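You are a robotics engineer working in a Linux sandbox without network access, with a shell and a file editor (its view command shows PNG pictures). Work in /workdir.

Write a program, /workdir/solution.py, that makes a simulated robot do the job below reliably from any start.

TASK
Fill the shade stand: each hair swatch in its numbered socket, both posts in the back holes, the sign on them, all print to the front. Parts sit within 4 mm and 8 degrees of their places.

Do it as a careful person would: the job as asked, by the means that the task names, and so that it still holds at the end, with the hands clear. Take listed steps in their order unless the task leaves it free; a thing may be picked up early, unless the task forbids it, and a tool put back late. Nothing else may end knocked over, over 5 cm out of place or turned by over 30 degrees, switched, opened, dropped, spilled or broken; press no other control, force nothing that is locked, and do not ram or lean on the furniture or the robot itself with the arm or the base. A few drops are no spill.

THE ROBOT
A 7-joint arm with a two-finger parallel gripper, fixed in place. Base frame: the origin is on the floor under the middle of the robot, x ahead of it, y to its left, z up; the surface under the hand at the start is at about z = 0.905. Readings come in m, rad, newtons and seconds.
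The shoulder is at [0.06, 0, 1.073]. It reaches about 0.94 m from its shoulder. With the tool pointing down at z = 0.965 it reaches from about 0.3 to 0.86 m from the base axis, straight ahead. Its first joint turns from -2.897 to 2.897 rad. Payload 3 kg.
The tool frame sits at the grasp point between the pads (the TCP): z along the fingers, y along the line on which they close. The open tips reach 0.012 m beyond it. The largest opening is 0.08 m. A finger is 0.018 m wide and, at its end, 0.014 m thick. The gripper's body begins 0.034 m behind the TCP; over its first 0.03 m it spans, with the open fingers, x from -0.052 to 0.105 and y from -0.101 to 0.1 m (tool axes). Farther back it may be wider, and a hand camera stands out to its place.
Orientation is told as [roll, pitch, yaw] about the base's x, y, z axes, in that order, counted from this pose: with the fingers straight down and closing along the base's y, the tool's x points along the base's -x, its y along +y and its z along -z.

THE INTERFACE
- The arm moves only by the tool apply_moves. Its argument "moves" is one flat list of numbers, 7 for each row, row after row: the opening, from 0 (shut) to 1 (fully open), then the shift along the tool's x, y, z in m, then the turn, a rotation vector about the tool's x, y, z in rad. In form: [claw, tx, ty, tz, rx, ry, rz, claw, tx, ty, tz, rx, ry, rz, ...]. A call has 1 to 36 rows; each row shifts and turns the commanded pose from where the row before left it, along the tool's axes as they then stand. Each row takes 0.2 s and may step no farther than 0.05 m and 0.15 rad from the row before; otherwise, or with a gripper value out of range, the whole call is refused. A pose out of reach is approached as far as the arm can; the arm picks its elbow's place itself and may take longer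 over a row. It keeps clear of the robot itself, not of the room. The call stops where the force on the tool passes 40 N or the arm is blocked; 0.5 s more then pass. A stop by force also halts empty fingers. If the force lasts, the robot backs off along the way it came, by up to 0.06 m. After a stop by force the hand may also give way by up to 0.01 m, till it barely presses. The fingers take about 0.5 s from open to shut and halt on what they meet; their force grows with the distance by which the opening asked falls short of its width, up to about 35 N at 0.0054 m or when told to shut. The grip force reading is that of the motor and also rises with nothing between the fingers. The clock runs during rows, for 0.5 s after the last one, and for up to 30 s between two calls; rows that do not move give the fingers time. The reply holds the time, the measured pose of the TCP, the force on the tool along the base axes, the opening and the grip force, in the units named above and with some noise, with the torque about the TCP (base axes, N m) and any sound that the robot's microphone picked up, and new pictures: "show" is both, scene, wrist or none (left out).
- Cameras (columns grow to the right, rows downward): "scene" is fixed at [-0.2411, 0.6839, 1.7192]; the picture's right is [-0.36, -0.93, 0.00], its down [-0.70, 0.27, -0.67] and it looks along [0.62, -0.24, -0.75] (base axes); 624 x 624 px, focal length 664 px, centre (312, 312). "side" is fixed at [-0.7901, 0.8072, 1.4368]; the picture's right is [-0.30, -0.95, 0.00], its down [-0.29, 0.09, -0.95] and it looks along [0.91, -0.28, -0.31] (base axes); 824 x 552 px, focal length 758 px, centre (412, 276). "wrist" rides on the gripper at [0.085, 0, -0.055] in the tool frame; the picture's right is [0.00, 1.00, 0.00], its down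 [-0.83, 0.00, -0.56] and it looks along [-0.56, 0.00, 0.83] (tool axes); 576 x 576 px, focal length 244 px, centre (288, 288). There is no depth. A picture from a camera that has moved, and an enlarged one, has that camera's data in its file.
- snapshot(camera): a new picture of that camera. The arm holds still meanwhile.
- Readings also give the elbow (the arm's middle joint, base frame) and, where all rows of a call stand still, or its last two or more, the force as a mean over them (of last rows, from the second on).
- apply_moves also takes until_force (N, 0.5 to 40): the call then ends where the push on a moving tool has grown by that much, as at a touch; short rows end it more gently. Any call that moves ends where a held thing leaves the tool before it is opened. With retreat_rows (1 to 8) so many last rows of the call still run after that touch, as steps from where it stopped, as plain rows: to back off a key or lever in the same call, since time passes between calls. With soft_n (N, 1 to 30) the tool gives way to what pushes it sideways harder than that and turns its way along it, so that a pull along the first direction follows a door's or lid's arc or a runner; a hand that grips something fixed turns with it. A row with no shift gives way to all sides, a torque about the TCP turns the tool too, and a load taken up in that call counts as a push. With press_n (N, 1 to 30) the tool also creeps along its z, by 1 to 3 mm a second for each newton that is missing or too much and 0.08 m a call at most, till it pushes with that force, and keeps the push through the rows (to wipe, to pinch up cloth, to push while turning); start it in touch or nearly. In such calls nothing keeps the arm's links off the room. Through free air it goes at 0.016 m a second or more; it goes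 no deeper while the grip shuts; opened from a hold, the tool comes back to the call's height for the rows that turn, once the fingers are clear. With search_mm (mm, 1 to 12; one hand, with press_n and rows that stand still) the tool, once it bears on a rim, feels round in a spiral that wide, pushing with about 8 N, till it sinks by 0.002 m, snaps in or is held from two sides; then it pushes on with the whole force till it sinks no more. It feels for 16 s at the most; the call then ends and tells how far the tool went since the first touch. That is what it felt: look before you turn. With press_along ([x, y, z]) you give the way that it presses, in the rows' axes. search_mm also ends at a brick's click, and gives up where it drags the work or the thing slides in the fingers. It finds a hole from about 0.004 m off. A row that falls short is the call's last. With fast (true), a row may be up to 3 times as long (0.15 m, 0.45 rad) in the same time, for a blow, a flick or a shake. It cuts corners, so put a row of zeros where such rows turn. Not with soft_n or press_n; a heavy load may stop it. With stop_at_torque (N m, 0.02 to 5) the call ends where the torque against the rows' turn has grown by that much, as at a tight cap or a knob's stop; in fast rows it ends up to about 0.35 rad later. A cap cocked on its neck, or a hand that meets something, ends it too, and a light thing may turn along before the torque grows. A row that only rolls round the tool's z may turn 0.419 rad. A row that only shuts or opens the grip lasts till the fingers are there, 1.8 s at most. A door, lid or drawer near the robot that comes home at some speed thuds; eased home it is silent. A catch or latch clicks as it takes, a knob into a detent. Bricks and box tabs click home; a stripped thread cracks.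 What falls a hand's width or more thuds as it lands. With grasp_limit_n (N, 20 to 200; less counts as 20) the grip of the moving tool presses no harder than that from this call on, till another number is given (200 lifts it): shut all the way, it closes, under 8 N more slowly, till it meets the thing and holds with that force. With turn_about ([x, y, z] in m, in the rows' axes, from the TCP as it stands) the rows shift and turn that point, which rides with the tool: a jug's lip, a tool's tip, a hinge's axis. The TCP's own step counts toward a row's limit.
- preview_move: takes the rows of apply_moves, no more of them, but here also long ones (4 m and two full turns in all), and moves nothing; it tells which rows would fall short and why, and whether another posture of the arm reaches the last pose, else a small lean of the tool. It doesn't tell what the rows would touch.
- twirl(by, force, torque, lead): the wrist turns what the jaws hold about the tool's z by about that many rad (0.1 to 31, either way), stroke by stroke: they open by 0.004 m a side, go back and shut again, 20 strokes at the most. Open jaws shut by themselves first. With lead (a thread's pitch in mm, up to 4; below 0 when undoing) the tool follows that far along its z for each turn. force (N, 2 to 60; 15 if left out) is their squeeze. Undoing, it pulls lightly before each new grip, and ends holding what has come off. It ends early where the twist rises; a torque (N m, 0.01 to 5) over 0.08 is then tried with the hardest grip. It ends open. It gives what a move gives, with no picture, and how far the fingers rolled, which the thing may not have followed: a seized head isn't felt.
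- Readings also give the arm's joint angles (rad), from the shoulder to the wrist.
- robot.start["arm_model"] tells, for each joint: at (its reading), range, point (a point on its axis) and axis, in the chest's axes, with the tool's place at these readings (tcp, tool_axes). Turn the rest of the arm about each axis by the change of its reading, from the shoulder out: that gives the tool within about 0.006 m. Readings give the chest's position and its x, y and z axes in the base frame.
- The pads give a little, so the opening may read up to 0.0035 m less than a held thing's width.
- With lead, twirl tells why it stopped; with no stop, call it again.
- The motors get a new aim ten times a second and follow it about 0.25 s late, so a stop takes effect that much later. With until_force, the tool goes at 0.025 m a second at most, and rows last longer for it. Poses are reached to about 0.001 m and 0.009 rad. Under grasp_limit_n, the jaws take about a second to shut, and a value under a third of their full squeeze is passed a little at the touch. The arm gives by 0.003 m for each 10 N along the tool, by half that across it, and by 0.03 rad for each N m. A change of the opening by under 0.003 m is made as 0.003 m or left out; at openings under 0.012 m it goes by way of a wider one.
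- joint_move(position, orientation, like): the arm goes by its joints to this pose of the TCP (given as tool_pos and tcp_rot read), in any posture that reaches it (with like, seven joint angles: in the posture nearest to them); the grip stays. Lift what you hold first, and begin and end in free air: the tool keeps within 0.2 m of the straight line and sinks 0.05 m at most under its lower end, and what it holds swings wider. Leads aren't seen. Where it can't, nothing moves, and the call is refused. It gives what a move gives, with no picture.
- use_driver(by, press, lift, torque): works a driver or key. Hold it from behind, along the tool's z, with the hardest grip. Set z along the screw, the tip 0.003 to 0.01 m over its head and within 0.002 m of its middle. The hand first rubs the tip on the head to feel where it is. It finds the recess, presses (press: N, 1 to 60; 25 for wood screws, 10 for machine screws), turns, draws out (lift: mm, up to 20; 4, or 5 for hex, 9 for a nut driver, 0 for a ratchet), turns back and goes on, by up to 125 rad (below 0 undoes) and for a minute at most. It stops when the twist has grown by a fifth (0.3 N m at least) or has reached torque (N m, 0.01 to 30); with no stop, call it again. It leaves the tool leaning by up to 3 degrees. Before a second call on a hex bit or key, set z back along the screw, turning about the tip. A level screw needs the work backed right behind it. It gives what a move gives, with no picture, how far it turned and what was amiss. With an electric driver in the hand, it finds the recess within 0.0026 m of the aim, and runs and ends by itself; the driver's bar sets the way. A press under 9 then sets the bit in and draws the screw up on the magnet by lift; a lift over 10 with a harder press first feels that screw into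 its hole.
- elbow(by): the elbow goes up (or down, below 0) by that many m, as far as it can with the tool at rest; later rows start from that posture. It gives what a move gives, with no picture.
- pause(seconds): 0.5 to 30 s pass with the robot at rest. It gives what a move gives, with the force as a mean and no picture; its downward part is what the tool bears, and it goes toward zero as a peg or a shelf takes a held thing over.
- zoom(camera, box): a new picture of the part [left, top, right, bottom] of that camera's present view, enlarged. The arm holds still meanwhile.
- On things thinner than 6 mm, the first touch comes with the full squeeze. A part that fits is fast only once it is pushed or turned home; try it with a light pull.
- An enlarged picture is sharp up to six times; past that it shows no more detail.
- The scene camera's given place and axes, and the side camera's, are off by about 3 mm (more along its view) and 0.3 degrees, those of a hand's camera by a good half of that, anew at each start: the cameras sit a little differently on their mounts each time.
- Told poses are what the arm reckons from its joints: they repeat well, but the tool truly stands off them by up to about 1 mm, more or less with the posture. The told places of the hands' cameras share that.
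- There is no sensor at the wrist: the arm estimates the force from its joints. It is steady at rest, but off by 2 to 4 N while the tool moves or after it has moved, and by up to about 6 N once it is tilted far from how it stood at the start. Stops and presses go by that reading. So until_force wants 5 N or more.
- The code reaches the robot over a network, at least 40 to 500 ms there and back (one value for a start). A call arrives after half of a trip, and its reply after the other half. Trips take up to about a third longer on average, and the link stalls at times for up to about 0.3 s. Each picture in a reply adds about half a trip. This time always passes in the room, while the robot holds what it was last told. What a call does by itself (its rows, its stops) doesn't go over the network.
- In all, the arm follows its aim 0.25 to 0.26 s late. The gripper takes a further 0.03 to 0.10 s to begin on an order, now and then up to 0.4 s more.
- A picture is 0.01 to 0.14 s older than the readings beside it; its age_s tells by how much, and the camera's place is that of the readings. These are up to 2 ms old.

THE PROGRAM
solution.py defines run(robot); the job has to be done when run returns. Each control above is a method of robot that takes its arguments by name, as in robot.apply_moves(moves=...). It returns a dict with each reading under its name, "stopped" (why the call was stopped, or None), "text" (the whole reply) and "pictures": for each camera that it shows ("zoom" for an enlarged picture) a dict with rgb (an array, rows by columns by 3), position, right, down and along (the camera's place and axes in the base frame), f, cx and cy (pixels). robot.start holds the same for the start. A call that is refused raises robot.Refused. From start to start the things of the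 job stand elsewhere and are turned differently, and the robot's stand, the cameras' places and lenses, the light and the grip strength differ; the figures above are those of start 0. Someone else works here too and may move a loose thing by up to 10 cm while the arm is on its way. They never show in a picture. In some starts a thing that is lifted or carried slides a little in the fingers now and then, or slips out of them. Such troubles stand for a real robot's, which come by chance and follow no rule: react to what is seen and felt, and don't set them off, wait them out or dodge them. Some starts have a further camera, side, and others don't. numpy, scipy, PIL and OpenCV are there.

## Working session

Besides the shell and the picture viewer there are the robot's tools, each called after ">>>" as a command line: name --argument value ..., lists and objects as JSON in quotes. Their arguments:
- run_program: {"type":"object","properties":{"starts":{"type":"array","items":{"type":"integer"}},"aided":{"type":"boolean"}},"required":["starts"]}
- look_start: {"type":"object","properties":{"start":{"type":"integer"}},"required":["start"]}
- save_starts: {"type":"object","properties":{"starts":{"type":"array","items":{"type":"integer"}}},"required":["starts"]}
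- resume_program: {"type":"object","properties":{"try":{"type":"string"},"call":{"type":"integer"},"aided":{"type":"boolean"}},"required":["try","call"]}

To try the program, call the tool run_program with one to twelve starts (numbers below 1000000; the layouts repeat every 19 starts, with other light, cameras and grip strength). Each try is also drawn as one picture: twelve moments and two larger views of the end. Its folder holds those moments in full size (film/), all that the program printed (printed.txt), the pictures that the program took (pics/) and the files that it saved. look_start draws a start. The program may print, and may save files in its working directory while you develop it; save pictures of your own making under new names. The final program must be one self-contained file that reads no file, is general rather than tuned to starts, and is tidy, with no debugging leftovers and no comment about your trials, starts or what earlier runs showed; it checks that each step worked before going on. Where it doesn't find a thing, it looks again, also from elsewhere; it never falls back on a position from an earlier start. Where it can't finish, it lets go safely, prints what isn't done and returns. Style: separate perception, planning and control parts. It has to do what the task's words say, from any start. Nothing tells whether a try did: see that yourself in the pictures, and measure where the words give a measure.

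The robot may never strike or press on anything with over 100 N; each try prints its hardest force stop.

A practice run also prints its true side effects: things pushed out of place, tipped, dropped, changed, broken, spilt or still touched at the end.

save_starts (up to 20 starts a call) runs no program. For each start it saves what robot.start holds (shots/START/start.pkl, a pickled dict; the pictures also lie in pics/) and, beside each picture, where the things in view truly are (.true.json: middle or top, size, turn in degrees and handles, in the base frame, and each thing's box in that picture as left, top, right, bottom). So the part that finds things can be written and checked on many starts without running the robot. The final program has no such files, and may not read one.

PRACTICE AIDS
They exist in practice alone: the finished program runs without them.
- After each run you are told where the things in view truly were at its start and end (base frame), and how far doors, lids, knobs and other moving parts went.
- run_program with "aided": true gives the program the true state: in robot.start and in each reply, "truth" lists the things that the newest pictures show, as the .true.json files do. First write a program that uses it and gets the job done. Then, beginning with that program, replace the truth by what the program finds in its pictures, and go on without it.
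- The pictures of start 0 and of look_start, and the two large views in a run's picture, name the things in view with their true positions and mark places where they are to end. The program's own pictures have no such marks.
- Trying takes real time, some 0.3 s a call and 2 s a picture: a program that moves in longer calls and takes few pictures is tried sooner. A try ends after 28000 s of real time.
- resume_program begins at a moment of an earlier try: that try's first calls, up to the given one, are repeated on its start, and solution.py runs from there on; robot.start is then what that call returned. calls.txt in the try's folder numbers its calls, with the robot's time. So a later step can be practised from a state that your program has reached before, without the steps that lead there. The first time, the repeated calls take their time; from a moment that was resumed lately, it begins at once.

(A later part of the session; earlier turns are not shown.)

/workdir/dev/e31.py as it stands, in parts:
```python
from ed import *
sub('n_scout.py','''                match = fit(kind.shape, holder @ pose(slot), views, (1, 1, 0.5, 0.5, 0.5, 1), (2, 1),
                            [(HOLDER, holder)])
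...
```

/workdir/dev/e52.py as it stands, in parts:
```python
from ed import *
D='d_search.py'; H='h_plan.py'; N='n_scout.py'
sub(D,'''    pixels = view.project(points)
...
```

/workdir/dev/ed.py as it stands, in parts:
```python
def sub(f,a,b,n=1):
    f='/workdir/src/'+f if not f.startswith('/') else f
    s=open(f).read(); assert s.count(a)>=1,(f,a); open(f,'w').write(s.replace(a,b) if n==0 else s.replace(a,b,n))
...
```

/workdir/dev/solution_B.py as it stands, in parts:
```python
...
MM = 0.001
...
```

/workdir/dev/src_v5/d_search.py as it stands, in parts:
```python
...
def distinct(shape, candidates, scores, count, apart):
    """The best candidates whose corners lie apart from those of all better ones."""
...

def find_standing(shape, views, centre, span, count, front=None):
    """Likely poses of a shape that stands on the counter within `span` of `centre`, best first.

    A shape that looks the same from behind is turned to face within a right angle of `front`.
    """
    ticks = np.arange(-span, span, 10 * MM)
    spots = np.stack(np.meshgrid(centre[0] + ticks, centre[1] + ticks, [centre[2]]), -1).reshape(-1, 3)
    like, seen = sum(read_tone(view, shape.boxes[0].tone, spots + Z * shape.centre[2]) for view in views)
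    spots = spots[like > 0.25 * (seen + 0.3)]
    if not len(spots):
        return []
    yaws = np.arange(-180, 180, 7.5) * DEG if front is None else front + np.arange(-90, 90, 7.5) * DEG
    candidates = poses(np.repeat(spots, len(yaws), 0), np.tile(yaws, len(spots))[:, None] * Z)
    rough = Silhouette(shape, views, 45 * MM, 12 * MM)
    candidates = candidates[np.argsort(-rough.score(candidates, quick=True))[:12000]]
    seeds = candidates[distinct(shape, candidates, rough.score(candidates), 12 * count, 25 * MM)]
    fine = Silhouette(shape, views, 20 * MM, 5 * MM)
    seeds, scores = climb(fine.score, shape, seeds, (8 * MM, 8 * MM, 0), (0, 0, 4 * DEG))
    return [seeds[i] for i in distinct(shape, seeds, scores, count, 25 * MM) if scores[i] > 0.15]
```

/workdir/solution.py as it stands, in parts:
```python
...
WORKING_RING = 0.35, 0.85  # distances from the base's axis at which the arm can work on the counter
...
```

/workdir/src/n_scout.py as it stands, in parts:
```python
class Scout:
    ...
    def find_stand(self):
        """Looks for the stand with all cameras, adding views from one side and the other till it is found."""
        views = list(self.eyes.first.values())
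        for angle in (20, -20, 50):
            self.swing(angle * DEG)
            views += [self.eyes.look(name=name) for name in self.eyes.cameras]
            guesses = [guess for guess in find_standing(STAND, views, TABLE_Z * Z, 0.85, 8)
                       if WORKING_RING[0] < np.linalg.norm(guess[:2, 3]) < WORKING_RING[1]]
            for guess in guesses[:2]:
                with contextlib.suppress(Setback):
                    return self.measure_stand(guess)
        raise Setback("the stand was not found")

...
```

>>> run_program --starts '[33,39,14]' --aided true

```text
start 33: the program ran to its end; ended at 145 s after 73 calls; force stops 0; side effects: none; picture: runs/025_start33/film.png
truly, at the start (base frame, m): black hair swatch middle [0.613, 0.289, 0.952], turned -58.0 degrees; brown hair swatch middle [0.122, 0.695, 0.952], turned -58.0 degrees; red hair swatch middle [0.666, 0.374, 0.952], turned -58.0 degrees; orange hair swatch middle [0.175, 0.78, 0.952], turned -58.0 degrees; gold hair swatch middle [0.075, 0.77, 0.952], turned -58.0 degrees; cream hair swatch middle [0.59, 0.326, 0.952], turned -58.0 degrees; grey hair swatch middle [0.198, 0.743, 0.952], turned -58.0 degrees; pink hair swatch middle [0.636, 0.252, 0.952], turned -58.0 degrees; purple hair swatch middle [0.145, 0.658, 0.952], turned -58.0 degrees; blue hair swatch middle [0.566, 0.364, 0.952], turned -58.0 degrees; teal hair swatch middle [0.689, 0.337, 0.952], turned -58.0 degrees; green hair swatch middle [0.098, 0.733, 0.952], turned -58.0 degrees; gold sign post middle [0.152, 0.817, 0.972], turned -58.0 degrees; gold sign post middle [0.713, 0.299, 0.972], turned -58.0 degrees; black shade sign middle [0.33, 0.473, 0.93], turned -35.0 degrees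; wooden swatch holder middle [0.64, 0.332, 0.916], turned -58.0 degrees
truly, at the end (base frame, m): black hair swatch middle [0.613, 0.289, 0.952], turned -58.0 degrees; brown hair swatch middle [0.122, 0.695, 0.952], turned -58.0 degrees; red hair swatch middle [0.666, 0.374, 0.952], turned -58.0 degrees; orange hair swatch middle [0.175, 0.78, 0.952], turned -58.0 degrees; gold hair swatch middle [0.075, 0.77, 0.952], turned -58.0 degrees; cream hair swatch middle [0.59, 0.326, 0.952], turned -58.0 degrees; grey hair swatch middle [0.198, 0.743, 0.952], turned -58.0 degrees; pink hair swatch middle [0.636, 0.252, 0.952], turned -58.0 degrees; purple hair swatch middle [0.145, 0.658, 0.952], turned -58.0 degrees; blue hair swatch middle [0.566, 0.364, 0.952], turned -58.0 degrees; teal hair swatch middle [0.689, 0.337, 0.952], turned -58.0 degrees; green hair swatch middle [0.098, 0.733, 0.952], turned -58.0 degrees; gold sign post middle [0.152, 0.817, 0.972], turned -58.0 degrees; gold sign post middle [0.713, 0.299, 0.972], turned -58.0 degrees; black shade sign middle [0.33, 0.473, 0.93], turned -35.0 degrees; wooden swatch holder middle [0.64, 0.332, 0.916], turned -58.0 degrees
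guesses [([0.41, 0.56], -46, 0.62), ([-0.02, 0.4], -176, 0.54)]
guesses [([0.4, 0.56], -42, 0.57), ([0.28, -0.88], 45, 0.54)]
[0.4093 0.551  0.9049] [' 1', ' 2', ' 3', ' 4', ' 5', ' 6', ' 7', ' 8', ' 9', '10', '11', '12', 'st', 'st', 'gn'] [1.084, -0.211, -0.021, 2.288, -0.007, 1.059, 0.101]
cpu 69.7 calls 75

start 39: the program ran to its end; ended at 164 s after 76 calls; force stops 0; side effects: none; picture: runs/025_start39/film.png
truly, at the start (base frame, m): black hair swatch middle [0.613, 0.081, 0.952], turned -61.0 degrees; brown hair swatch middle [0.174, 0.519, 0.952], turned -46.0 degrees; red hair swatch middle [0.67, 0.163, 0.952], turned -61.0 degrees; orange hair swatch middle [0.208, 0.613, 0.952], turned -46.0 degrees; gold hair swatch middle [0.113, 0.582, 0.952], turned -46.0 degrees; cream hair swatch middle [0.592, 0.12, 0.952], turned -61.0 degrees; grey hair swatch middle [0.239, 0.581, 0.952], turned -46.0 degrees; pink hair swatch middle [0.634, 0.043, 0.952], turned -61.0 degrees; purple hair swatch middle [0.205, 0.487, 0.952], turned -46.0 degrees; blue hair swatch middle [0.57, 0.158, 0.952], turned -61.0 degrees; teal hair swatch middle [0.692, 0.125, 0.952], turned -61.0 degrees; green hair swatch middle [0.143, 0.551, 0.952], turned -46.0 degrees; gold sign post middle [0.178, 0.645, 0.972], turned -46.0 degrees; gold sign post middle [0.713, 0.086, 0.972], turned -61.0 degrees; black shade sign middle [0.411, 0.259, 0.93], turned -38.0 degrees; black shade stand middle [0.445, 0.374, 0.935], turned -45.0 degrees
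truly, at the end (base frame, m): black hair swatch middle [0.613, 0.081, 0.952], turned -61.0 degrees; brown hair swatch middle [0.174, 0.519, 0.952], turned -46.0 degrees; red hair swatch middle [0.67, 0.163, 0.952], turned -61.0 degrees; orange hair swatch middle [0.208, 0.613, 0.952], turned -46.0 degrees; gold hair swatch middle [0.113, 0.582, 0.952], turned -46.0 degrees; cream hair swatch middle [0.592, 0.12, 0.952], turned -61.0 degrees; grey hair swatch middle [0.239, 0.581, 0.952], turned -46.0 degrees; pink hair swatch middle [0.634, 0.043, 0.952], turned -61.0 degrees; purple hair swatch middle [0.205, 0.487, 0.952], turned -46.0 degrees; blue hair swatch middle [0.57, 0.158, 0.952], turned -61.0 degrees; teal hair swatch middle [0.692, 0.125, 0.952], turned -61.0 degrees; green hair swatch middle [0.143, 0.551, 0.952], turned -46.0 degrees; gold sign post middle [0.178, 0.645, 0.972], turned -46.0 degrees; gold sign post middle [0.713, 0.086, 0.972], turned -61.0 degrees; black shade sign middle [0.411, 0.259, 0.93], turned -38.0 degrees; black shade stand middle [0.445, 0.374, 0.935], turned -45.0 degrees
guesses [([0.44, 0.37], -45, 0.86), ([0.56, -0.74], 67, 0.59)]
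guesses [([0.44, 0.37], -45, 0.82), ([0.67, 0.64], -134, 0.5)]
[0.4437 0.3735 0.905 ] [' 1', ' 2', ' 3', ' 4', ' 5', ' 6', ' 7', ' 8', ' 9', '10', '11', '12', 'st', 'st', 'gn'] [1.051, -0.613, -0.421, 2.585, -0.258, 1.131, -0.103]
cpu 68.8 calls 78

start 14: the program ran to its end; ended at 142 s after 71 calls; force stops 0; side effects: none; picture: runs/025_start14/film.png
truly, at the start (base frame, m): black hair swatch middle [0.613, 0.289, 0.952], turned -58.0 degrees; brown hair swatch middle [0.122, 0.695, 0.952], turned -58.0 degrees; red hair swatch middle [0.666, 0.374, 0.952], turned -58.0 degrees; orange hair swatch middle [0.175, 0.78, 0.952], turned -58.0 degrees; gold hair swatch middle [0.076, 0.77, 0.952], turned -58.0 degrees; cream hair swatch middle [0.59, 0.326, 0.952], turned -58.0 degrees; grey hair swatch middle [0.198, 0.743, 0.952], turned -58.0 degrees; pink hair swatch middle [0.636, 0.252, 0.952], turned -58.0 degrees; purple hair swatch middle [0.145, 0.658, 0.952], turned -58.0 degrees; blue hair swatch middle [0.567, 0.364, 0.952], turned -58.0 degrees; teal hair swatch middle [0.689, 0.337, 0.952], turned -58.0 degrees; green hair swatch middle [0.099, 0.733, 0.952], turned -58.0 degrees; gold sign post middle [0.152, 0.817, 0.972], turned -58.0 degrees; gold sign post middle [0.713, 0.299, 0.972], turned -58.0 degrees; black shade sign middle [0.33, 0.473, 0.93], turned -35.0 degrees; black shade stand middle [0.409, 0.551, 0.935], turned -45.0 degrees
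truly, at the end (base frame, m): black hair swatch middle [0.613, 0.289, 0.952], turned -58.0 degrees; brown hair swatch middle [0.122, 0.695, 0.952], turned -58.0 degrees; red hair swatch middle [0.666, 0.374, 0.952], turned -58.0 degrees; orange hair swatch middle [0.175, 0.78, 0.952], turned -58.0 degrees; gold hair swatch middle [0.076, 0.77, 0.952], turned -58.0 degrees; cream hair swatch middle [0.59, 0.326, 0.952], turned -58.0 degrees; grey hair swatch middle [0.198, 0.743, 0.952], turned -58.0 degrees; pink hair swatch middle [0.636, 0.252, 0.952], turned -58.0 degrees; purple hair swatch middle [0.145, 0.658, 0.952], turned -58.0 degrees; blue hair swatch middle [0.567, 0.364, 0.952], turned -58.0 degrees; teal hair swatch middle [0.689, 0.337, 0.952], turned -58.0 degrees; green hair swatch middle [0.099, 0.733, 0.952], turned -58.0 degrees; gold sign post middle [0.152, 0.817, 0.972], turned -58.0 degrees; gold sign post middle [0.713, 0.299, 0.972], turned -58.0 degrees; black shade sign middle [0.33, 0.473, 0.93], turned -35.0 degrees; black shade stand middle [0.409, 0.551, 0.935], turned -45.0 degrees
guesses [([0.41, 0.55], -44, 0.74), ([0.56, 0.79], -48, 0.52)]
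guesses [([0.41, 0.55], -45, 0.69), ([0.56, 0.79], -48, 0.5)]
[0.4086 0.5509 0.905 ] [' 1', ' 2', ' 3', ' 4', ' 5', ' 6', ' 7', ' 8', ' 9', '10', '11', '12', 'st', 'st', 'gn'] [1.241, -0.213, -0.169, 2.278, -0.04, 1.077, 0.133]
cpu 69.0 calls 73
```

```bash
cd /workdir/dev; cat > e32.py <<'E'
from ed import *
sub('d_search.py','def find_standing(shape, views, centre, span, count, front=None):','def find_standing(shape, views, centre, span, count, front=None, apart=25 * MM):')
sub('d_search.py','distinct(shape, seeds, scores, count, 25 * MM) if scores[i] > 0.15]','distinct(shape, seeds, scores, count, apart) if scores[i] > 0.15]')
sub('n_scout.py','TABLE_Z * Z, 0.85, 8)','TABLE_Z * Z, WORKING_RING[1], 8, apart=0.1)')
sub('n_scout.py','for guess in guesses[:2]:','for guess in guesses[:3]:')
E
python e32.py; ./build.sh; awk 'length>120' ../solution.py; cp ../solution.py solution_C.py; diff solution_B.py solution_C.py
```

```text
2048 solution.py
572c572
<         return fit(shape, start, views, (doubt, doubt, 0, 0, 0, doubt / 2), (1 + doubt, 1 + doubt / 2, 2, 1), riders)
---
>         return fit(shape, start, views, (doubt, doubt, 1, 0, 0, doubt / 2), (1 + doubt, 1 + doubt / 2, 2, 1), riders)
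832c832
< def find_standing(shape, views, centre, span, count, front=None):
---
> def find_standing(shape, views, centre, span, count, front=None, apart=25 * MM):
850c850
<     return [seeds[i] for i in distinct(shape, seeds, scores, count, 25 * MM) if scores[i] > 0.15]
---
>     return [seeds[i] for i in distinct(shape, seeds, scores, count, apart) if scores[i] > 0.15]
918a919
> WORKING_RING = 0.35, 0.85  # distances from the base's axis at which the arm can work on the counter
1401a1403,1406
>     @property
>     def is_wound_up(self):
>         return self.twist > 1.0 or abs(self.reading["joint angles"][0]) > 2.3
> 
1517c1522
<         arm = self.arm
---
>         arm, height = self.arm, self.arm.rest[2, 3]
1519c1524
<         if arm.twist > 1.0 and (self.go(arm.rest) or self.rise(arm.rest[2, 3])):
---
>         if arm.is_wound_up and (self.go(arm.rest) or arm.tool[2, 3] > height or self.rise(height)):
1583a1589,1594
>     def swing(self, angle):
>         """Takes the hand to its first pose, turned about the base's axis; for use before the scene is known."""
>         goal = pose(turn=angle * Z) @ self.arm.rest
>         above = eased(raised(self.arm.tool, max(goal[2, 3] - self.arm.tool[2, 3], 0)))
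>         self.arm.follow(crossing(above, goal) or [above])
> 
1585,1591c1596,1603
<         """Looks for the stand in the first pictures, and then with the arm swung aside."""
<         views = [self.eyes.first["scene"], self.eyes.first["wrist"]]
<         for swing in (0, 30, -25):
<             if swing:
<                 self.arm.follow([pose(turn=swing * DEG * Z) @ self.arm.rest])
<                 views = [self.eyes.look(name=name) for name in self.eyes.cameras]
<             for guess in find_standing(STAND, views, TABLE_Z * Z, 0.9, 2):
---
>         """Looks for the stand with all cameras, adding views from one side and the other till it is found."""
>         views = list(self.eyes.first.values())
>         for angle in (20, -20, 50):
>             self.swing(angle * DEG)
>             views += [self.eyes.look(name=name) for name in self.eyes.cameras]
>             guesses = [guess for guess in find_standing(STAND, views, TABLE_Z * Z, WORKING_RING[1], 8, apart=0.1)
>                        if WORKING_RING[0] < np.linalg.norm(guess[:2, 3]) < WORKING_RING[1]]
>             for guess in guesses[:3]:
1620c1632
<         if match.share < 0.45:
---
>         if match.share < 0.35:
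1625,1628c1637,1640
<                 match = fit(kind.shape, holder @ pose(slot), views, (1, 1, 0.5, 0.5, 0.5, 1), (2, 1),
<                             [(HOLDER, holder)])
<                 if match.share > enough:
<                     parts.append(Part(kind, match.pose))
---
>                 matches = [fit(kind.shape, holder @ pose(slot), [view], (1, 1, 0.5, 0.5, 0.5, 1), (2, 1),
>                                [(HOLDER, holder)]) for view in views]
>                 if np.mean([match.share for match in matches]) > enough:
>                     parts.append(Part(kind, between(matches[0].pose, matches[1].pose, 0.5)))
1689c1701
<         return fit(part.shape, where, views, (doubt, doubt, 0.4, 0.4, 0.4, doubt),
---
>         return fit(part.shape, where, views, (doubt, doubt, min(doubt, 1.2), 0.4, 0.4, doubt),
1695c1707
<         match = fit(shape, where, [self.eyes.look()], (1, 1, 0.5, 0.3, 0.3, 1), (2, 1), others)
---
>         match = fit(shape, where, [self.eyes.look()], (1, 1, 1, 0.3, 0.3, 1), (2, 1), others)
1730c1742
<             return fit(shape, guess, views, (doubt, doubt, 0, 0, 0, doubt / 2), (1 + doubt, 1 + doubt / 2, 2, 1), load)
---
>             return fit(shape, guess, views, (doubt, doubt, 1, 0, 0, doubt / 2), (1 + doubt, 1 + doubt / 2, 2, 1), load)
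1745c1757,1758
<         if not found.is_good or near(found.pose, before, 1.5 * MM, 0.8 * DEG):
---
>         after = raised(found.pose, (before - found.pose)[2, 3])
>         if not found.is_good or near(after, before, 1.5 * MM, 0.8 * DEG):
1748,1749c1761,1762
<             part.pose = part.last_seen = found.pose @ inverse(before) @ part.pose
<         return found.pose
---
>             part.pose = part.last_seen = after @ inverse(before) @ part.pose
>         return after
```

>>> run_program --starts '[40,41,42,43,44,46,47,48,52,58]'

```text
start 40: the program ran to its end; ended at 854 s after 539 calls; force stops 0; side effects: none; picture: runs/026_start40/film.png
truly, at the start (base frame, m): black hair swatch middle [0.562, 0.089, 0.952], turned -46.0 degrees; brown hair swatch middle [0.158, 0.522, 0.952], turned -27.0 degrees; red hair swatch middle [0.596, 0.183, 0.952], turned -46.0 degrees; orange hair swatch middle [0.159, 0.622, 0.952], turned -27.0 degrees; gold hair swatch middle [0.08, 0.561, 0.952], turned -27.0 degrees; cream hair swatch middle [0.531, 0.121, 0.952], turned -46.0 degrees; grey hair swatch middle [0.199, 0.602, 0.952], turned -27.0 degrees; pink hair swatch middle [0.592, 0.058, 0.952], turned -46.0 degrees; purple hair swatch middle [0.198, 0.502, 0.952], turned -27.0 degrees; blue hair swatch middle [0.501, 0.153, 0.952], turned -46.0 degrees; teal hair swatch middle [0.627, 0.152, 0.952], turned -46.0 degrees; green hair swatch middle [0.119, 0.542, 0.952], turned -27.0 degrees; gold sign post middle [0.12, 0.642, 0.972], turned -27.0 degrees; gold sign post middle [0.657, 0.12, 0.972], turned -46.0 degrees; black shade sign middle [0.312, 0.324, 0.93], turned -52.0 degrees; wooden swatch holder middle [0.159, 0.572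, 0.916], turned -27.0 degrees
truly, at the end (base frame, m): black hair swatch middle [0.303, 0.467, 0.96], turned -45.0 degrees; brown hair swatch middle [0.336, 0.433, 0.96], turned -45.0 degrees; red hair swatch middle [0.368, 0.401, 0.96], turned -45.0 degrees; orange hair swatch middle [0.4, 0.368, 0.96], turned -45.0 degrees; gold hair swatch middle [0.433, 0.336, 0.96], turned -45.0 degrees; cream hair swatch middle [0.465, 0.303, 0.96], turned -45.0 degrees; grey hair swatch middle [0.336, 0.499, 0.99], turned -45.0 degrees; pink hair swatch middle [0.369, 0.467, 0.99], turned -45.0 degrees; purple hair swatch middle [0.401, 0.434, 0.99], turned -45.0 degrees; blue hair swatch middle [0.434, 0.402, 0.99], turned -46.0 degrees; teal hair swatch middle [0.466, 0.369, 0.99], turned -45.0 degrees; green hair swatch middle [0.498, 0.337, 0.99], turned -45.0 degrees; gold sign post middle [0.372, 0.513, 1.003], turned -45.0 degrees; gold sign post middle [0.514, 0.372, 1.003], turned 135.0 degrees; black shade sign middle [0.442, 0.443, 1.071], turned -45.0 degrees; wooden swatch holder middle [0.159, 0.572, 0.916], turned -27.0 degrees
swatch 10: it slipped out of the fingers.
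The stand is filled.

start 41: the program ran to its end; ended at 809 s after 501 calls; force stops 0; side effects: none; picture: runs/026_start41/film.png
truly, at the start (base frame, m): black hair swatch middle [0.554, 0.197, 0.952], turned -40.0 degrees; brown hair swatch middle [0.152, 0.583, 0.952], turned -38.0 degrees; red hair swatch middle [0.577, 0.294, 0.952], turned -40.0 degrees; orange hair swatch middle [0.172, 0.681, 0.952], turned -38.0 degrees; gold hair swatch middle [0.082, 0.637, 0.952], turned -38.0 degrees; cream hair swatch middle [0.52, 0.225, 0.952], turned -40.0 degrees; grey hair swatch middle [0.207, 0.654, 0.952], turned -38.0 degrees; pink hair swatch middle [0.587, 0.169, 0.952], turned -40.0 degrees; purple hair swatch middle [0.186, 0.556, 0.952], turned -38.0 degrees; blue hair swatch middle [0.486, 0.253, 0.952], turned -40.0 degrees; teal hair swatch middle [0.611, 0.266, 0.952], turned -40.0 degrees; green hair swatch middle [0.117, 0.61, 0.952], turned -38.0 degrees; gold sign post middle [0.138, 0.708, 0.972], turned -38.0 degrees; gold sign post middle [0.645, 0.238, 0.972], turned -40.0 degrees; black shade sign middle [0.34, 0.359, 0.93], turned -41.0 degrees
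truly, at the end (base frame, m): black hair swatch middle [0.303, 0.537, 0.96], turned -45.0 degrees; brown hair swatch middle [0.335, 0.504, 0.96], turned -45.0 degrees; red hair swatch middle [0.368, 0.472, 0.96], turned -45.0 degrees; orange hair swatch middle [0.401, 0.44, 0.96], turned -45.0 degrees; gold hair swatch middle [0.433, 0.407, 0.96], turned -45.0 degrees; cream hair swatch middle [0.466, 0.375, 0.96], turned -45.0 degrees; grey hair swatch middle [0.337, 0.57, 0.99], turned -45.0 degrees; pink hair swatch middle [0.368, 0.538, 0.99], turned -45.0 degrees; purple hair swatch middle [0.401, 0.506, 0.99], turned -45.0 degrees; blue hair swatch middle [0.434, 0.473, 0.99], turned -45.0 degrees; teal hair swatch middle [0.466, 0.44, 0.99], turned -45.0 degrees; green hair swatch middle [0.498, 0.408, 0.99], turned -45.0 degrees; gold sign post middle [0.372, 0.584, 1.003], turned -45.0 degrees; gold sign post middle [0.514, 0.443, 1.003], turned 135.0 degrees; black shade sign middle [0.443, 0.513, 1.071], turned -45.0 degrees
The stand is filled.

start 42: the program ran to its end; ended at 770 s after 497 calls; force stops 0; side effects: none; picture: runs/026_start42/film.png
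truly, at the start (base frame, m): black hair swatch middle [0.467, 0.211, 0.952], turned -46.0 degrees; brown hair swatch middle [0.042, 0.593, 0.952], turned -46.0 degrees; red hair swatch middle [0.501, 0.305, 0.952], turned -46.0 degrees; orange hair swatch middle [0.076, 0.687, 0.952], turned -46.0 degrees; gold hair swatch middle [-0.02, 0.656, 0.952], turned -46.0 degrees; cream hair swatch middle [0.436, 0.243, 0.952], turned -46.0 degrees; grey hair swatch middle [0.106, 0.655, 0.952], turned -46.0 degrees; pink hair swatch middle [0.497, 0.179, 0.952], turned -46.0 degrees; purple hair swatch middle [0.072, 0.561, 0.952], turned -46.0 degrees; blue hair swatch middle [0.406, 0.275, 0.952], turned -46.0 degrees; teal hair swatch middle [0.532, 0.273, 0.952], turned -46.0 degrees; green hair swatch middle [0.011, 0.624, 0.952], turned -46.0 degrees; gold sign post middle [0.045, 0.718, 0.972], turned -46.0 degrees; gold sign post middle [0.562, 0.242, 0.972], turned -46.0 degrees; black shade sign middle [0.236, 0.436, 0.93], turned -49.0 degrees; wooden swatch holder middle [0.059, 0.64, 0.916], turned -46.0 degrees
truly, at the end (base frame, m): black hair swatch middle [0.233, 0.537, 0.96], turned -45.0 degrees; brown hair swatch middle [0.265, 0.504, 0.96], turned -45.0 degrees; red hair swatch middle [0.297, 0.472, 0.96], turned -45.0 degrees; orange hair swatch middle [0.33, 0.44, 0.96], turned -44.0 degrees; gold hair swatch middle [0.363, 0.407, 0.96], turned -45.0 degrees; cream hair swatch middle [0.395, 0.374, 0.96], turned -45.0 degrees; grey hair swatch middle [0.266, 0.57, 0.99], turned -45.0 degrees; pink hair swatch middle [0.298, 0.538, 0.99], turned -44.0 degrees; purple hair swatch middle [0.331, 0.505, 0.99], turned -45.0 degrees; blue hair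 swatch middle [0.363, 0.472, 0.99], turned -45.0 degrees; teal hair swatch middle [0.396, 0.44, 0.99], turned -45.0 degrees; green hair swatch middle [0.428, 0.407, 0.99], turned -45.0 degrees; gold sign post middle [0.302, 0.584, 1.003], turned -45.0 degrees; gold sign post middle [0.443, 0.443, 1.003], turned -45.0 degrees; black shade sign middle [0.373, 0.514, 1.071], turned -45.0 degrees; wooden swatch holder middle [0.06, 0.64, 0.916], turned -46.0 degrees
The stand is filled.

start 43: the program ran to its end; ended at 819 s after 496 calls; force stops 0; side effects: none; picture: runs/026_start43/film.png
truly, at the start (base frame, m): black hair swatch middle [0.684, 0.165, 0.952], turned -15.0 degrees; brown hair swatch middle [0.269, 0.539, 0.952], turned -46.0 degrees; red hair swatch middle [0.665, 0.264, 0.952], turned -15.0 degrees; orange hair swatch middle [0.303, 0.633, 0.952], turned -46.0 degrees; gold hair swatch middle [0.208, 0.602, 0.952], turned -46.0 degrees; cream hair swatch middle [0.641, 0.177, 0.952], turned -15.0 degrees; grey hair swatch middle [0.334, 0.602, 0.952], turned -46.0 degrees; pink hair swatch middle [0.726, 0.154, 0.952], turned -15.0 degrees; purple hair swatch middle [0.3, 0.507, 0.952], turned -46.0 degrees; blue hair swatch middle [0.599, 0.188, 0.952], turned -15.0 degrees; teal hair swatch middle [0.707, 0.252, 0.952], turned -15.0 degrees; green hair swatch middle [0.239, 0.57, 0.952], turned -46.0 degrees; gold sign post middle [0.272, 0.665, 0.972], turned -46.0 degrees; gold sign post middle [0.75, 0.241, 0.972], turned -15.0 degrees; black shade sign middle [0.449, 0.355, 0.93], turned -38.0 degrees; wooden swatch holder middle [0.674, 0.214, 0.916], turned -15.0 degrees
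truly, at the end (base frame, m): black hair swatch middle [0.409, 0.502, 0.96], turned -45.0 degrees; brown hair swatch middle [0.442, 0.469, 0.96], turned -45.0 degrees; red hair swatch middle [0.475, 0.437, 0.96], turned -45.0 degrees; orange hair swatch middle [0.507, 0.404, 0.96], turned -46.0 degrees; gold hair swatch middle [0.539, 0.371, 0.96], turned -45.0 degrees; cream hair swatch middle [0.572, 0.339, 0.96], turned -45.0 degrees; grey hair swatch middle [0.443, 0.535, 0.99], turned -45.0 degrees; pink hair swatch middle [0.475, 0.502, 0.99], turned -45.0 degrees; purple hair swatch middle [0.508, 0.47, 0.99], turned -45.0 degrees; blue hair swatch middle [0.54, 0.437, 0.99], turned -45.0 degrees; teal hair swatch middle [0.573, 0.405, 0.99], turned -45.0 degrees; green hair swatch middle [0.605, 0.372, 0.99], turned -45.0 degrees; gold sign post middle [0.478, 0.549, 1.003], turned 135.0 degrees; gold sign post middle [0.619, 0.407, 1.003], turned 135.0 degrees; black shade sign middle [0.549, 0.479, 1.071], turned -45.0 degrees; wooden swatch holder middle [0.674, 0.214, 0.916], turned -15.0 degrees
truly, parts that move: first purple clip jaw turns from 0 (shut) to 28 (open) degrees: -0 at the start, -0 to -0 on the way, -0 at the end
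The stand is filled.

start 44: the program ran to its end; ended at 761 s after 475 calls; force stops 0; side effects: none; picture: runs/026_start44/film.png
truly, at the start (base frame, m): black hair swatch middle [0.602, 0.052, 0.952], turned -16.0 degrees; brown hair swatch middle [0.138, 0.451, 0.952], turned -37.0 degrees; red hair swatch middle [0.584, 0.15, 0.952], turned -16.0 degrees; orange hair swatch middle [0.158, 0.549, 0.952], turned -37.0 degrees; gold hair swatch middle [0.068, 0.505, 0.952], turned -37.0 degrees; cream hair swatch middle [0.559, 0.064, 0.952], turned -16.0 degrees; grey hair swatch middle [0.193, 0.523, 0.952], turned -37.0 degrees; pink hair swatch middle [0.644, 0.04, 0.952], turned -16.0 degrees; purple hair swatch middle [0.173, 0.425, 0.952], turned -37.0 degrees; blue hair swatch middle [0.517, 0.076, 0.952], turned -16.0 degrees; teal hair swatch middle [0.626, 0.138, 0.952], turned -16.0 degrees; green hair swatch middle [0.103, 0.478, 0.952], turned -37.0 degrees; gold sign post middle [0.123, 0.576, 0.972], turned -37.0 degrees; gold sign post middle [0.668, 0.126, 0.972], turned -16.0 degrees; black shade sign middle [0.345, 0.224, 0.93], turned -34.0 degrees; black shade stand middle [0.409, 0.339, 0.935], turned -45.0 degrees
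truly, at the end (base frame, m): black hair swatch middle [0.303, 0.395, 0.96], turned -45.0 degrees; brown hair swatch middle [0.336, 0.362, 0.96], turned -45.0 degrees; red hair swatch middle [0.368, 0.331, 0.96], turned -45.0 degrees; orange hair swatch middle [0.401, 0.298, 0.96], turned -45.0 degrees; gold hair swatch middle [0.433, 0.265, 0.96], turned -45.0 degrees; cream hair swatch middle [0.466, 0.233, 0.96], turned -45.0 degrees; grey hair swatch middle [0.337, 0.428, 0.99], turned -45.0 degrees; pink hair swatch middle [0.369, 0.396, 0.99], turned -45.0 degrees; purple hair swatch middle [0.401, 0.364, 0.99], turned -45.0 degrees; blue hair swatch middle [0.434, 0.331, 0.99], turned -45.0 degrees; teal hair swatch middle [0.467, 0.298, 0.99], turned -45.0 degrees; green hair swatch middle [0.499, 0.266, 0.99], turned -45.0 degrees; gold sign post middle [0.372, 0.443, 1.003], turned -45.0 degrees; gold sign post middle [0.513, 0.302, 1.003], turned 135.0 degrees; black shade sign middle [0.443, 0.373, 1.071], turned -45.0 degrees; black shade stand middle [0.409, 0.339, 0.935], turned -45.0 degrees
The stand is filled.

start 46: the program ran to its end; ended at 893 s after 516 calls; force stops 0; side effects: none; picture: runs/026_start46/film.png
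truly, at the start (base frame, m): black hair swatch middle [0.534, 0.261, 0.952], turned -69.0 degrees; brown hair swatch middle [0.097, 0.631, 0.952], turned -42.0 degrees; red hair swatch middle [0.602, 0.334, 0.952], turned -69.0 degrees; orange hair swatch middle [0.124, 0.727, 0.952], turned -42.0 degrees; gold hair swatch middle [0.031, 0.69, 0.952], turned -42.0 degrees; cream hair swatch middle [0.518, 0.302, 0.952], turned -69.0 degrees; grey hair swatch middle [0.157, 0.698, 0.952], turned -42.0 degrees; pink hair swatch middle [0.549, 0.22, 0.952], turned -69.0 degrees; purple hair swatch middle [0.129, 0.601, 0.952], turned -42.0 degrees; blue hair swatch middle [0.502, 0.343, 0.952], turned -69.0 degrees; teal hair swatch middle [0.618, 0.293, 0.952], turned -69.0 degrees; green hair swatch middle [0.064, 0.66, 0.952], turned -42.0 degrees; gold sign post middle [0.091, 0.756, 0.972], turned -42.0 degrees; gold sign post middle [0.633, 0.252, 0.972], turned -69.0 degrees; black shade sign middle [0.245, 0.442, 0.93], turned -44.0 degrees; wooden swatch holder middle [0.11, 0.679, 0.916], turned -42.0 degrees
truly, at the end (base frame, m): black hair swatch middle [0.268, 0.572, 0.96], turned -45.0 degrees; brown hair swatch middle [0.301, 0.54, 0.96], turned -45.0 degrees; red hair swatch middle [0.333, 0.507, 0.96], turned -45.0 degrees; orange hair swatch middle [0.366, 0.474, 0.96], turned -45.0 degrees; gold hair swatch middle [0.398, 0.443, 0.96], turned -45.0 degrees; cream hair swatch middle [0.431, 0.41, 0.96], turned -45.0 degrees; grey hair swatch middle [0.301, 0.606, 0.99], turned -45.0 degrees; pink hair swatch middle [0.334, 0.573, 0.99], turned -45.0 degrees; purple hair swatch middle [0.366, 0.541, 0.99], turned -45.0 degrees; blue hair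 swatch middle [0.399, 0.508, 0.99], turned -45.0 degrees; teal hair swatch middle [0.431, 0.475, 0.99], turned -45.0 degrees; green hair swatch middle [0.464, 0.443, 0.99], turned -45.0 degrees; gold sign post middle [0.336, 0.62, 1.003], turned -45.0 degrees; gold sign post middle [0.478, 0.478, 1.003], turned -45.0 degrees; black shade sign middle [0.407, 0.549, 1.071], turned -45.0 degrees; wooden swatch holder middle [0.11, 0.679, 0.916], turned -42.0 degrees
The stand is filled.

start 47: the program ran to its end; ended at 781 s after 496 calls; force stops 0; side effects: none; picture: runs/026_start47/film.png
truly, at the start (base frame, m): black hair swatch middle [0.611, 0.222, 0.952], turned -51.0 degrees; brown hair swatch middle [0.226, 0.625, 0.952], turned -54.0 degrees; red hair swatch middle [0.654, 0.312, 0.952], turned -51.0 degrees; orange hair swatch middle [0.272, 0.714, 0.952], turned -54.0 degrees; gold hair swatch middle [0.173, 0.696, 0.952], turned -54.0 degrees; cream hair swatch middle [0.584, 0.256, 0.952], turned -51.0 degrees; grey hair swatch middle [0.298, 0.678, 0.952], turned -54.0 degrees; pink hair swatch middle [0.639, 0.187, 0.952], turned -51.0 degrees; purple hair swatch middle [0.252, 0.589, 0.952], turned -54.0 degrees; blue hair swatch middle [0.556, 0.29, 0.952], turned -51.0 degrees; teal hair swatch middle [0.681, 0.278, 0.952], turned -51.0 degrees; green hair swatch middle [0.2, 0.66, 0.952], turned -54.0 degrees; gold sign post middle [0.246, 0.749, 0.972], turned -54.0 degrees; gold sign post middle [0.709, 0.243, 0.972], turned -51.0 degrees; black shade sign middle [0.386, 0.384, 0.93], turned -50.0 degrees
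truly, at the end (base frame, m): black hair swatch middle [0.374, 0.537, 0.96], turned -45.0 degrees; brown hair swatch middle [0.406, 0.504, 0.96], turned -45.0 degrees; red hair swatch middle [0.439, 0.472, 0.96], turned -45.0 degrees; orange hair swatch middle [0.472, 0.44, 0.96], turned -45.0 degrees; gold hair swatch middle [0.504, 0.407, 0.96], turned -45.0 degrees; cream hair swatch middle [0.537, 0.374, 0.96], turned -45.0 degrees; grey hair swatch middle [0.407, 0.57, 0.99], turned -45.0 degrees; pink hair swatch middle [0.44, 0.538, 0.99], turned -45.0 degrees; purple hair swatch middle [0.473, 0.505, 0.99], turned -45.0 degrees; blue hair swatch middle [0.505, 0.473, 0.99], turned -45.0 degrees; teal hair swatch middle [0.538, 0.44, 0.99], turned -45.0 degrees; green hair swatch middle [0.57, 0.407, 0.99], turned -45.0 degrees; gold sign post middle [0.443, 0.584, 1.003], turned -45.0 degrees; gold sign post middle [0.584, 0.443, 1.003], turned 135.0 degrees; black shade sign middle [0.512, 0.513, 1.071], turned -45.0 degrees
The stand is filled.

start 48: the program ran to its end; ended at 791 s after 479 calls; force stops 0; side effects: none; picture: runs/026_start48/film.png
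truly, at the start (base frame, m): black hair swatch middle [0.489, 0.19, 0.952], turned -29.0 degrees; brown hair swatch middle [0.051, 0.648, 0.952], turned -69.0 degrees; red hair swatch middle [0.494, 0.29, 0.952], turned -29.0 degrees; orange hair swatch middle [0.118, 0.722, 0.952], turned -69.0 degrees; gold hair swatch middle [0.018, 0.73, 0.952], turned -69.0 degrees; cream hair swatch middle [0.451, 0.211, 0.952], turned -29.0 degrees; grey hair swatch middle [0.134, 0.681, 0.952], turned -69.0 degrees; pink hair swatch middle [0.528, 0.169, 0.952], turned -29.0 degrees; purple hair swatch middle [0.067, 0.607, 0.952], turned -69.0 degrees; blue hair swatch middle [0.412, 0.232, 0.952], turned -29.0 degrees; teal hair swatch middle [0.533, 0.269, 0.952], turned -29.0 degrees; green hair swatch middle [0.035, 0.689, 0.952], turned -69.0 degrees; gold sign post middle [0.102, 0.763, 0.972], turned -69.0 degrees; gold sign post middle [0.571, 0.247, 0.972], turned -29.0 degrees; black shade sign middle [0.261, 0.394, 0.93], turned -35.0 degrees; black shade stand middle [0.339, 0.48, 0.935], turned -45.0 degrees
truly, at the end (base frame, m): black hair swatch middle [0.233, 0.537, 0.96], turned -45.0 degrees; brown hair swatch middle [0.265, 0.504, 0.96], turned -45.0 degrees; red hair swatch middle [0.298, 0.472, 0.96], turned -45.0 degrees; orange hair swatch middle [0.33, 0.44, 0.96], turned -45.0 degrees; gold hair swatch middle [0.363, 0.407, 0.96], turned -45.0 degrees; cream hair swatch middle [0.395, 0.375, 0.96], turned -45.0 degrees; grey hair swatch middle [0.266, 0.57, 0.99], turned -45.0 degrees; pink hair swatch middle [0.298, 0.537, 0.99], turned -45.0 degrees; purple hair swatch middle [0.331, 0.505, 0.99], turned -45.0 degrees; blue hair swatch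 middle [0.363, 0.473, 0.99], turned -45.0 degrees; teal hair swatch middle [0.396, 0.44, 0.99], turned -45.0 degrees; green hair swatch middle [0.429, 0.408, 0.99], turned -45.0 degrees; gold sign post middle [0.301, 0.585, 1.003], turned -45.0 degrees; gold sign post middle [0.443, 0.443, 1.003], turned 135.0 degrees; black shade sign middle [0.372, 0.514, 1.071], turned -45.0 degrees; black shade stand middle [0.339, 0.48, 0.935], turned -45.0 degrees
The stand is filled.

start 52: the program ran to its end; ended at 737 s after 487 calls; force stops 0; side effects: none; picture: runs/026_start52/film.png
truly, at the start (base frame, m): black hair swatch middle [0.613, 0.289, 0.952], turned -58.0 degrees; brown hair swatch middle [0.122, 0.695, 0.952], turned -58.0 degrees; red hair swatch middle [0.666, 0.374, 0.952], turned -58.0 degrees; orange hair swatch middle [0.175, 0.78, 0.952], turned -58.0 degrees; gold hair swatch middle [0.075, 0.77, 0.952], turned -58.0 degrees; cream hair swatch middle [0.59, 0.326, 0.952], turned -58.0 degrees; grey hair swatch middle [0.198, 0.743, 0.952], turned -58.0 degrees; pink hair swatch middle [0.636, 0.252, 0.952], turned -58.0 degrees; purple hair swatch middle [0.145, 0.658, 0.952], turned -58.0 degrees; blue hair swatch middle [0.566, 0.364, 0.952], turned -58.0 degrees; teal hair swatch middle [0.689, 0.337, 0.952], turned -58.0 degrees; green hair swatch middle [0.098, 0.733, 0.952], turned -58.0 degrees; gold sign post middle [0.152, 0.817, 0.972], turned -58.0 degrees; gold sign post middle [0.713, 0.299, 0.972], turned -58.0 degrees; black shade sign middle [0.33, 0.473, 0.93], turned -35.0 degrees; wooden swatch holder middle [0.148, 0.738, 0.916], turned -58.0 degrees
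truly, at the end (base frame, m): black hair swatch middle [0.302, 0.608, 0.96], turned -45.0 degrees; brown hair swatch middle [0.335, 0.575, 0.96], turned -45.0 degrees; red hair swatch middle [0.368, 0.542, 0.96], turned -45.0 degrees; orange hair swatch middle [0.4, 0.51, 0.96], turned -45.0 degrees; gold hair swatch middle [0.433, 0.477, 0.96], turned -45.0 degrees; cream hair swatch middle [0.465, 0.445, 0.96], turned -45.0 degrees; grey hair swatch middle [0.336, 0.641, 0.99], turned -45.0 degrees; pink hair swatch middle [0.368, 0.608, 0.99], turned -45.0 degrees; purple hair swatch middle [0.401, 0.576, 0.99], turned -45.0 degrees; blue hair swatch middle [0.433, 0.543, 0.99], turned -45.0 degrees; teal hair swatch middle [0.466, 0.511, 0.99], turned -45.0 degrees; green hair swatch middle [0.498, 0.478, 0.99], turned -45.0 degrees; gold sign post middle [0.372, 0.655, 1.003], turned -46.0 degrees; gold sign post middle [0.513, 0.513, 1.003], turned 45.0 degrees; black shade sign middle [0.442, 0.584, 1.071], turned -45.0 degrees; wooden swatch holder middle [0.148, 0.738, 0.916], turned -58.0 degrees
The stand is filled.

start 58: the program ran to its end; ended at 773 s after 483 calls; force stops 0; side effects: none; picture: runs/026_start58/film.png
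truly, at the start (base frame, m): black hair swatch middle [0.613, 0.081, 0.952], turned -61.0 degrees; brown hair swatch middle [0.174, 0.519, 0.952], turned -46.0 degrees; red hair swatch middle [0.67, 0.163, 0.952], turned -61.0 degrees; orange hair swatch middle [0.208, 0.613, 0.952], turned -46.0 degrees; gold hair swatch middle [0.113, 0.582, 0.952], turned -46.0 degrees; cream hair swatch middle [0.592, 0.12, 0.952], turned -61.0 degrees; grey hair swatch middle [0.239, 0.581, 0.952], turned -46.0 degrees; pink hair swatch middle [0.634, 0.043, 0.952], turned -61.0 degrees; purple hair swatch middle [0.205, 0.487, 0.952], turned -46.0 degrees; blue hair swatch middle [0.57, 0.158, 0.952], turned -61.0 degrees; teal hair swatch middle [0.692, 0.125, 0.952], turned -61.0 degrees; green hair swatch middle [0.143, 0.551, 0.952], turned -46.0 degrees; gold sign post middle [0.178, 0.645, 0.972], turned -46.0 degrees; gold sign post middle [0.713, 0.086, 0.972], turned -61.0 degrees; black shade sign middle [0.411, 0.259, 0.93], turned -38.0 degrees; wooden swatch holder middle [0.191, 0.566, 0.916], turned -46.0 degrees
truly, at the end (base frame, m): black hair swatch middle [0.339, 0.431, 0.96], turned -45.0 degrees; brown hair swatch middle [0.371, 0.398, 0.96], turned -45.0 degrees; red hair swatch middle [0.404, 0.366, 0.96], turned -45.0 degrees; orange hair swatch middle [0.436, 0.333, 0.96], turned -45.0 degrees; gold hair swatch middle [0.469, 0.301, 0.96], turned -45.0 degrees; cream hair swatch middle [0.501, 0.268, 0.96], turned -45.0 degrees; grey hair swatch middle [0.372, 0.464, 0.99], turned -45.0 degrees; pink hair swatch middle [0.405, 0.431, 0.99], turned -45.0 degrees; purple hair swatch middle [0.437, 0.399, 0.99], turned -45.0 degrees; blue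 hair swatch middle [0.469, 0.367, 0.99], turned -45.0 degrees; teal hair swatch middle [0.502, 0.334, 0.99], turned -45.0 degrees; green hair swatch middle [0.534, 0.301, 0.99], turned -45.0 degrees; gold sign post middle [0.408, 0.478, 1.003], turned -45.0 degrees; gold sign post middle [0.549, 0.336, 1.003], turned -46.0 degrees; black shade sign middle [0.478, 0.408, 1.071], turned -45.0 degrees; wooden swatch holder middle [0.191, 0.566, 0.916], turned -46.0 degrees
The stand is filled.
```

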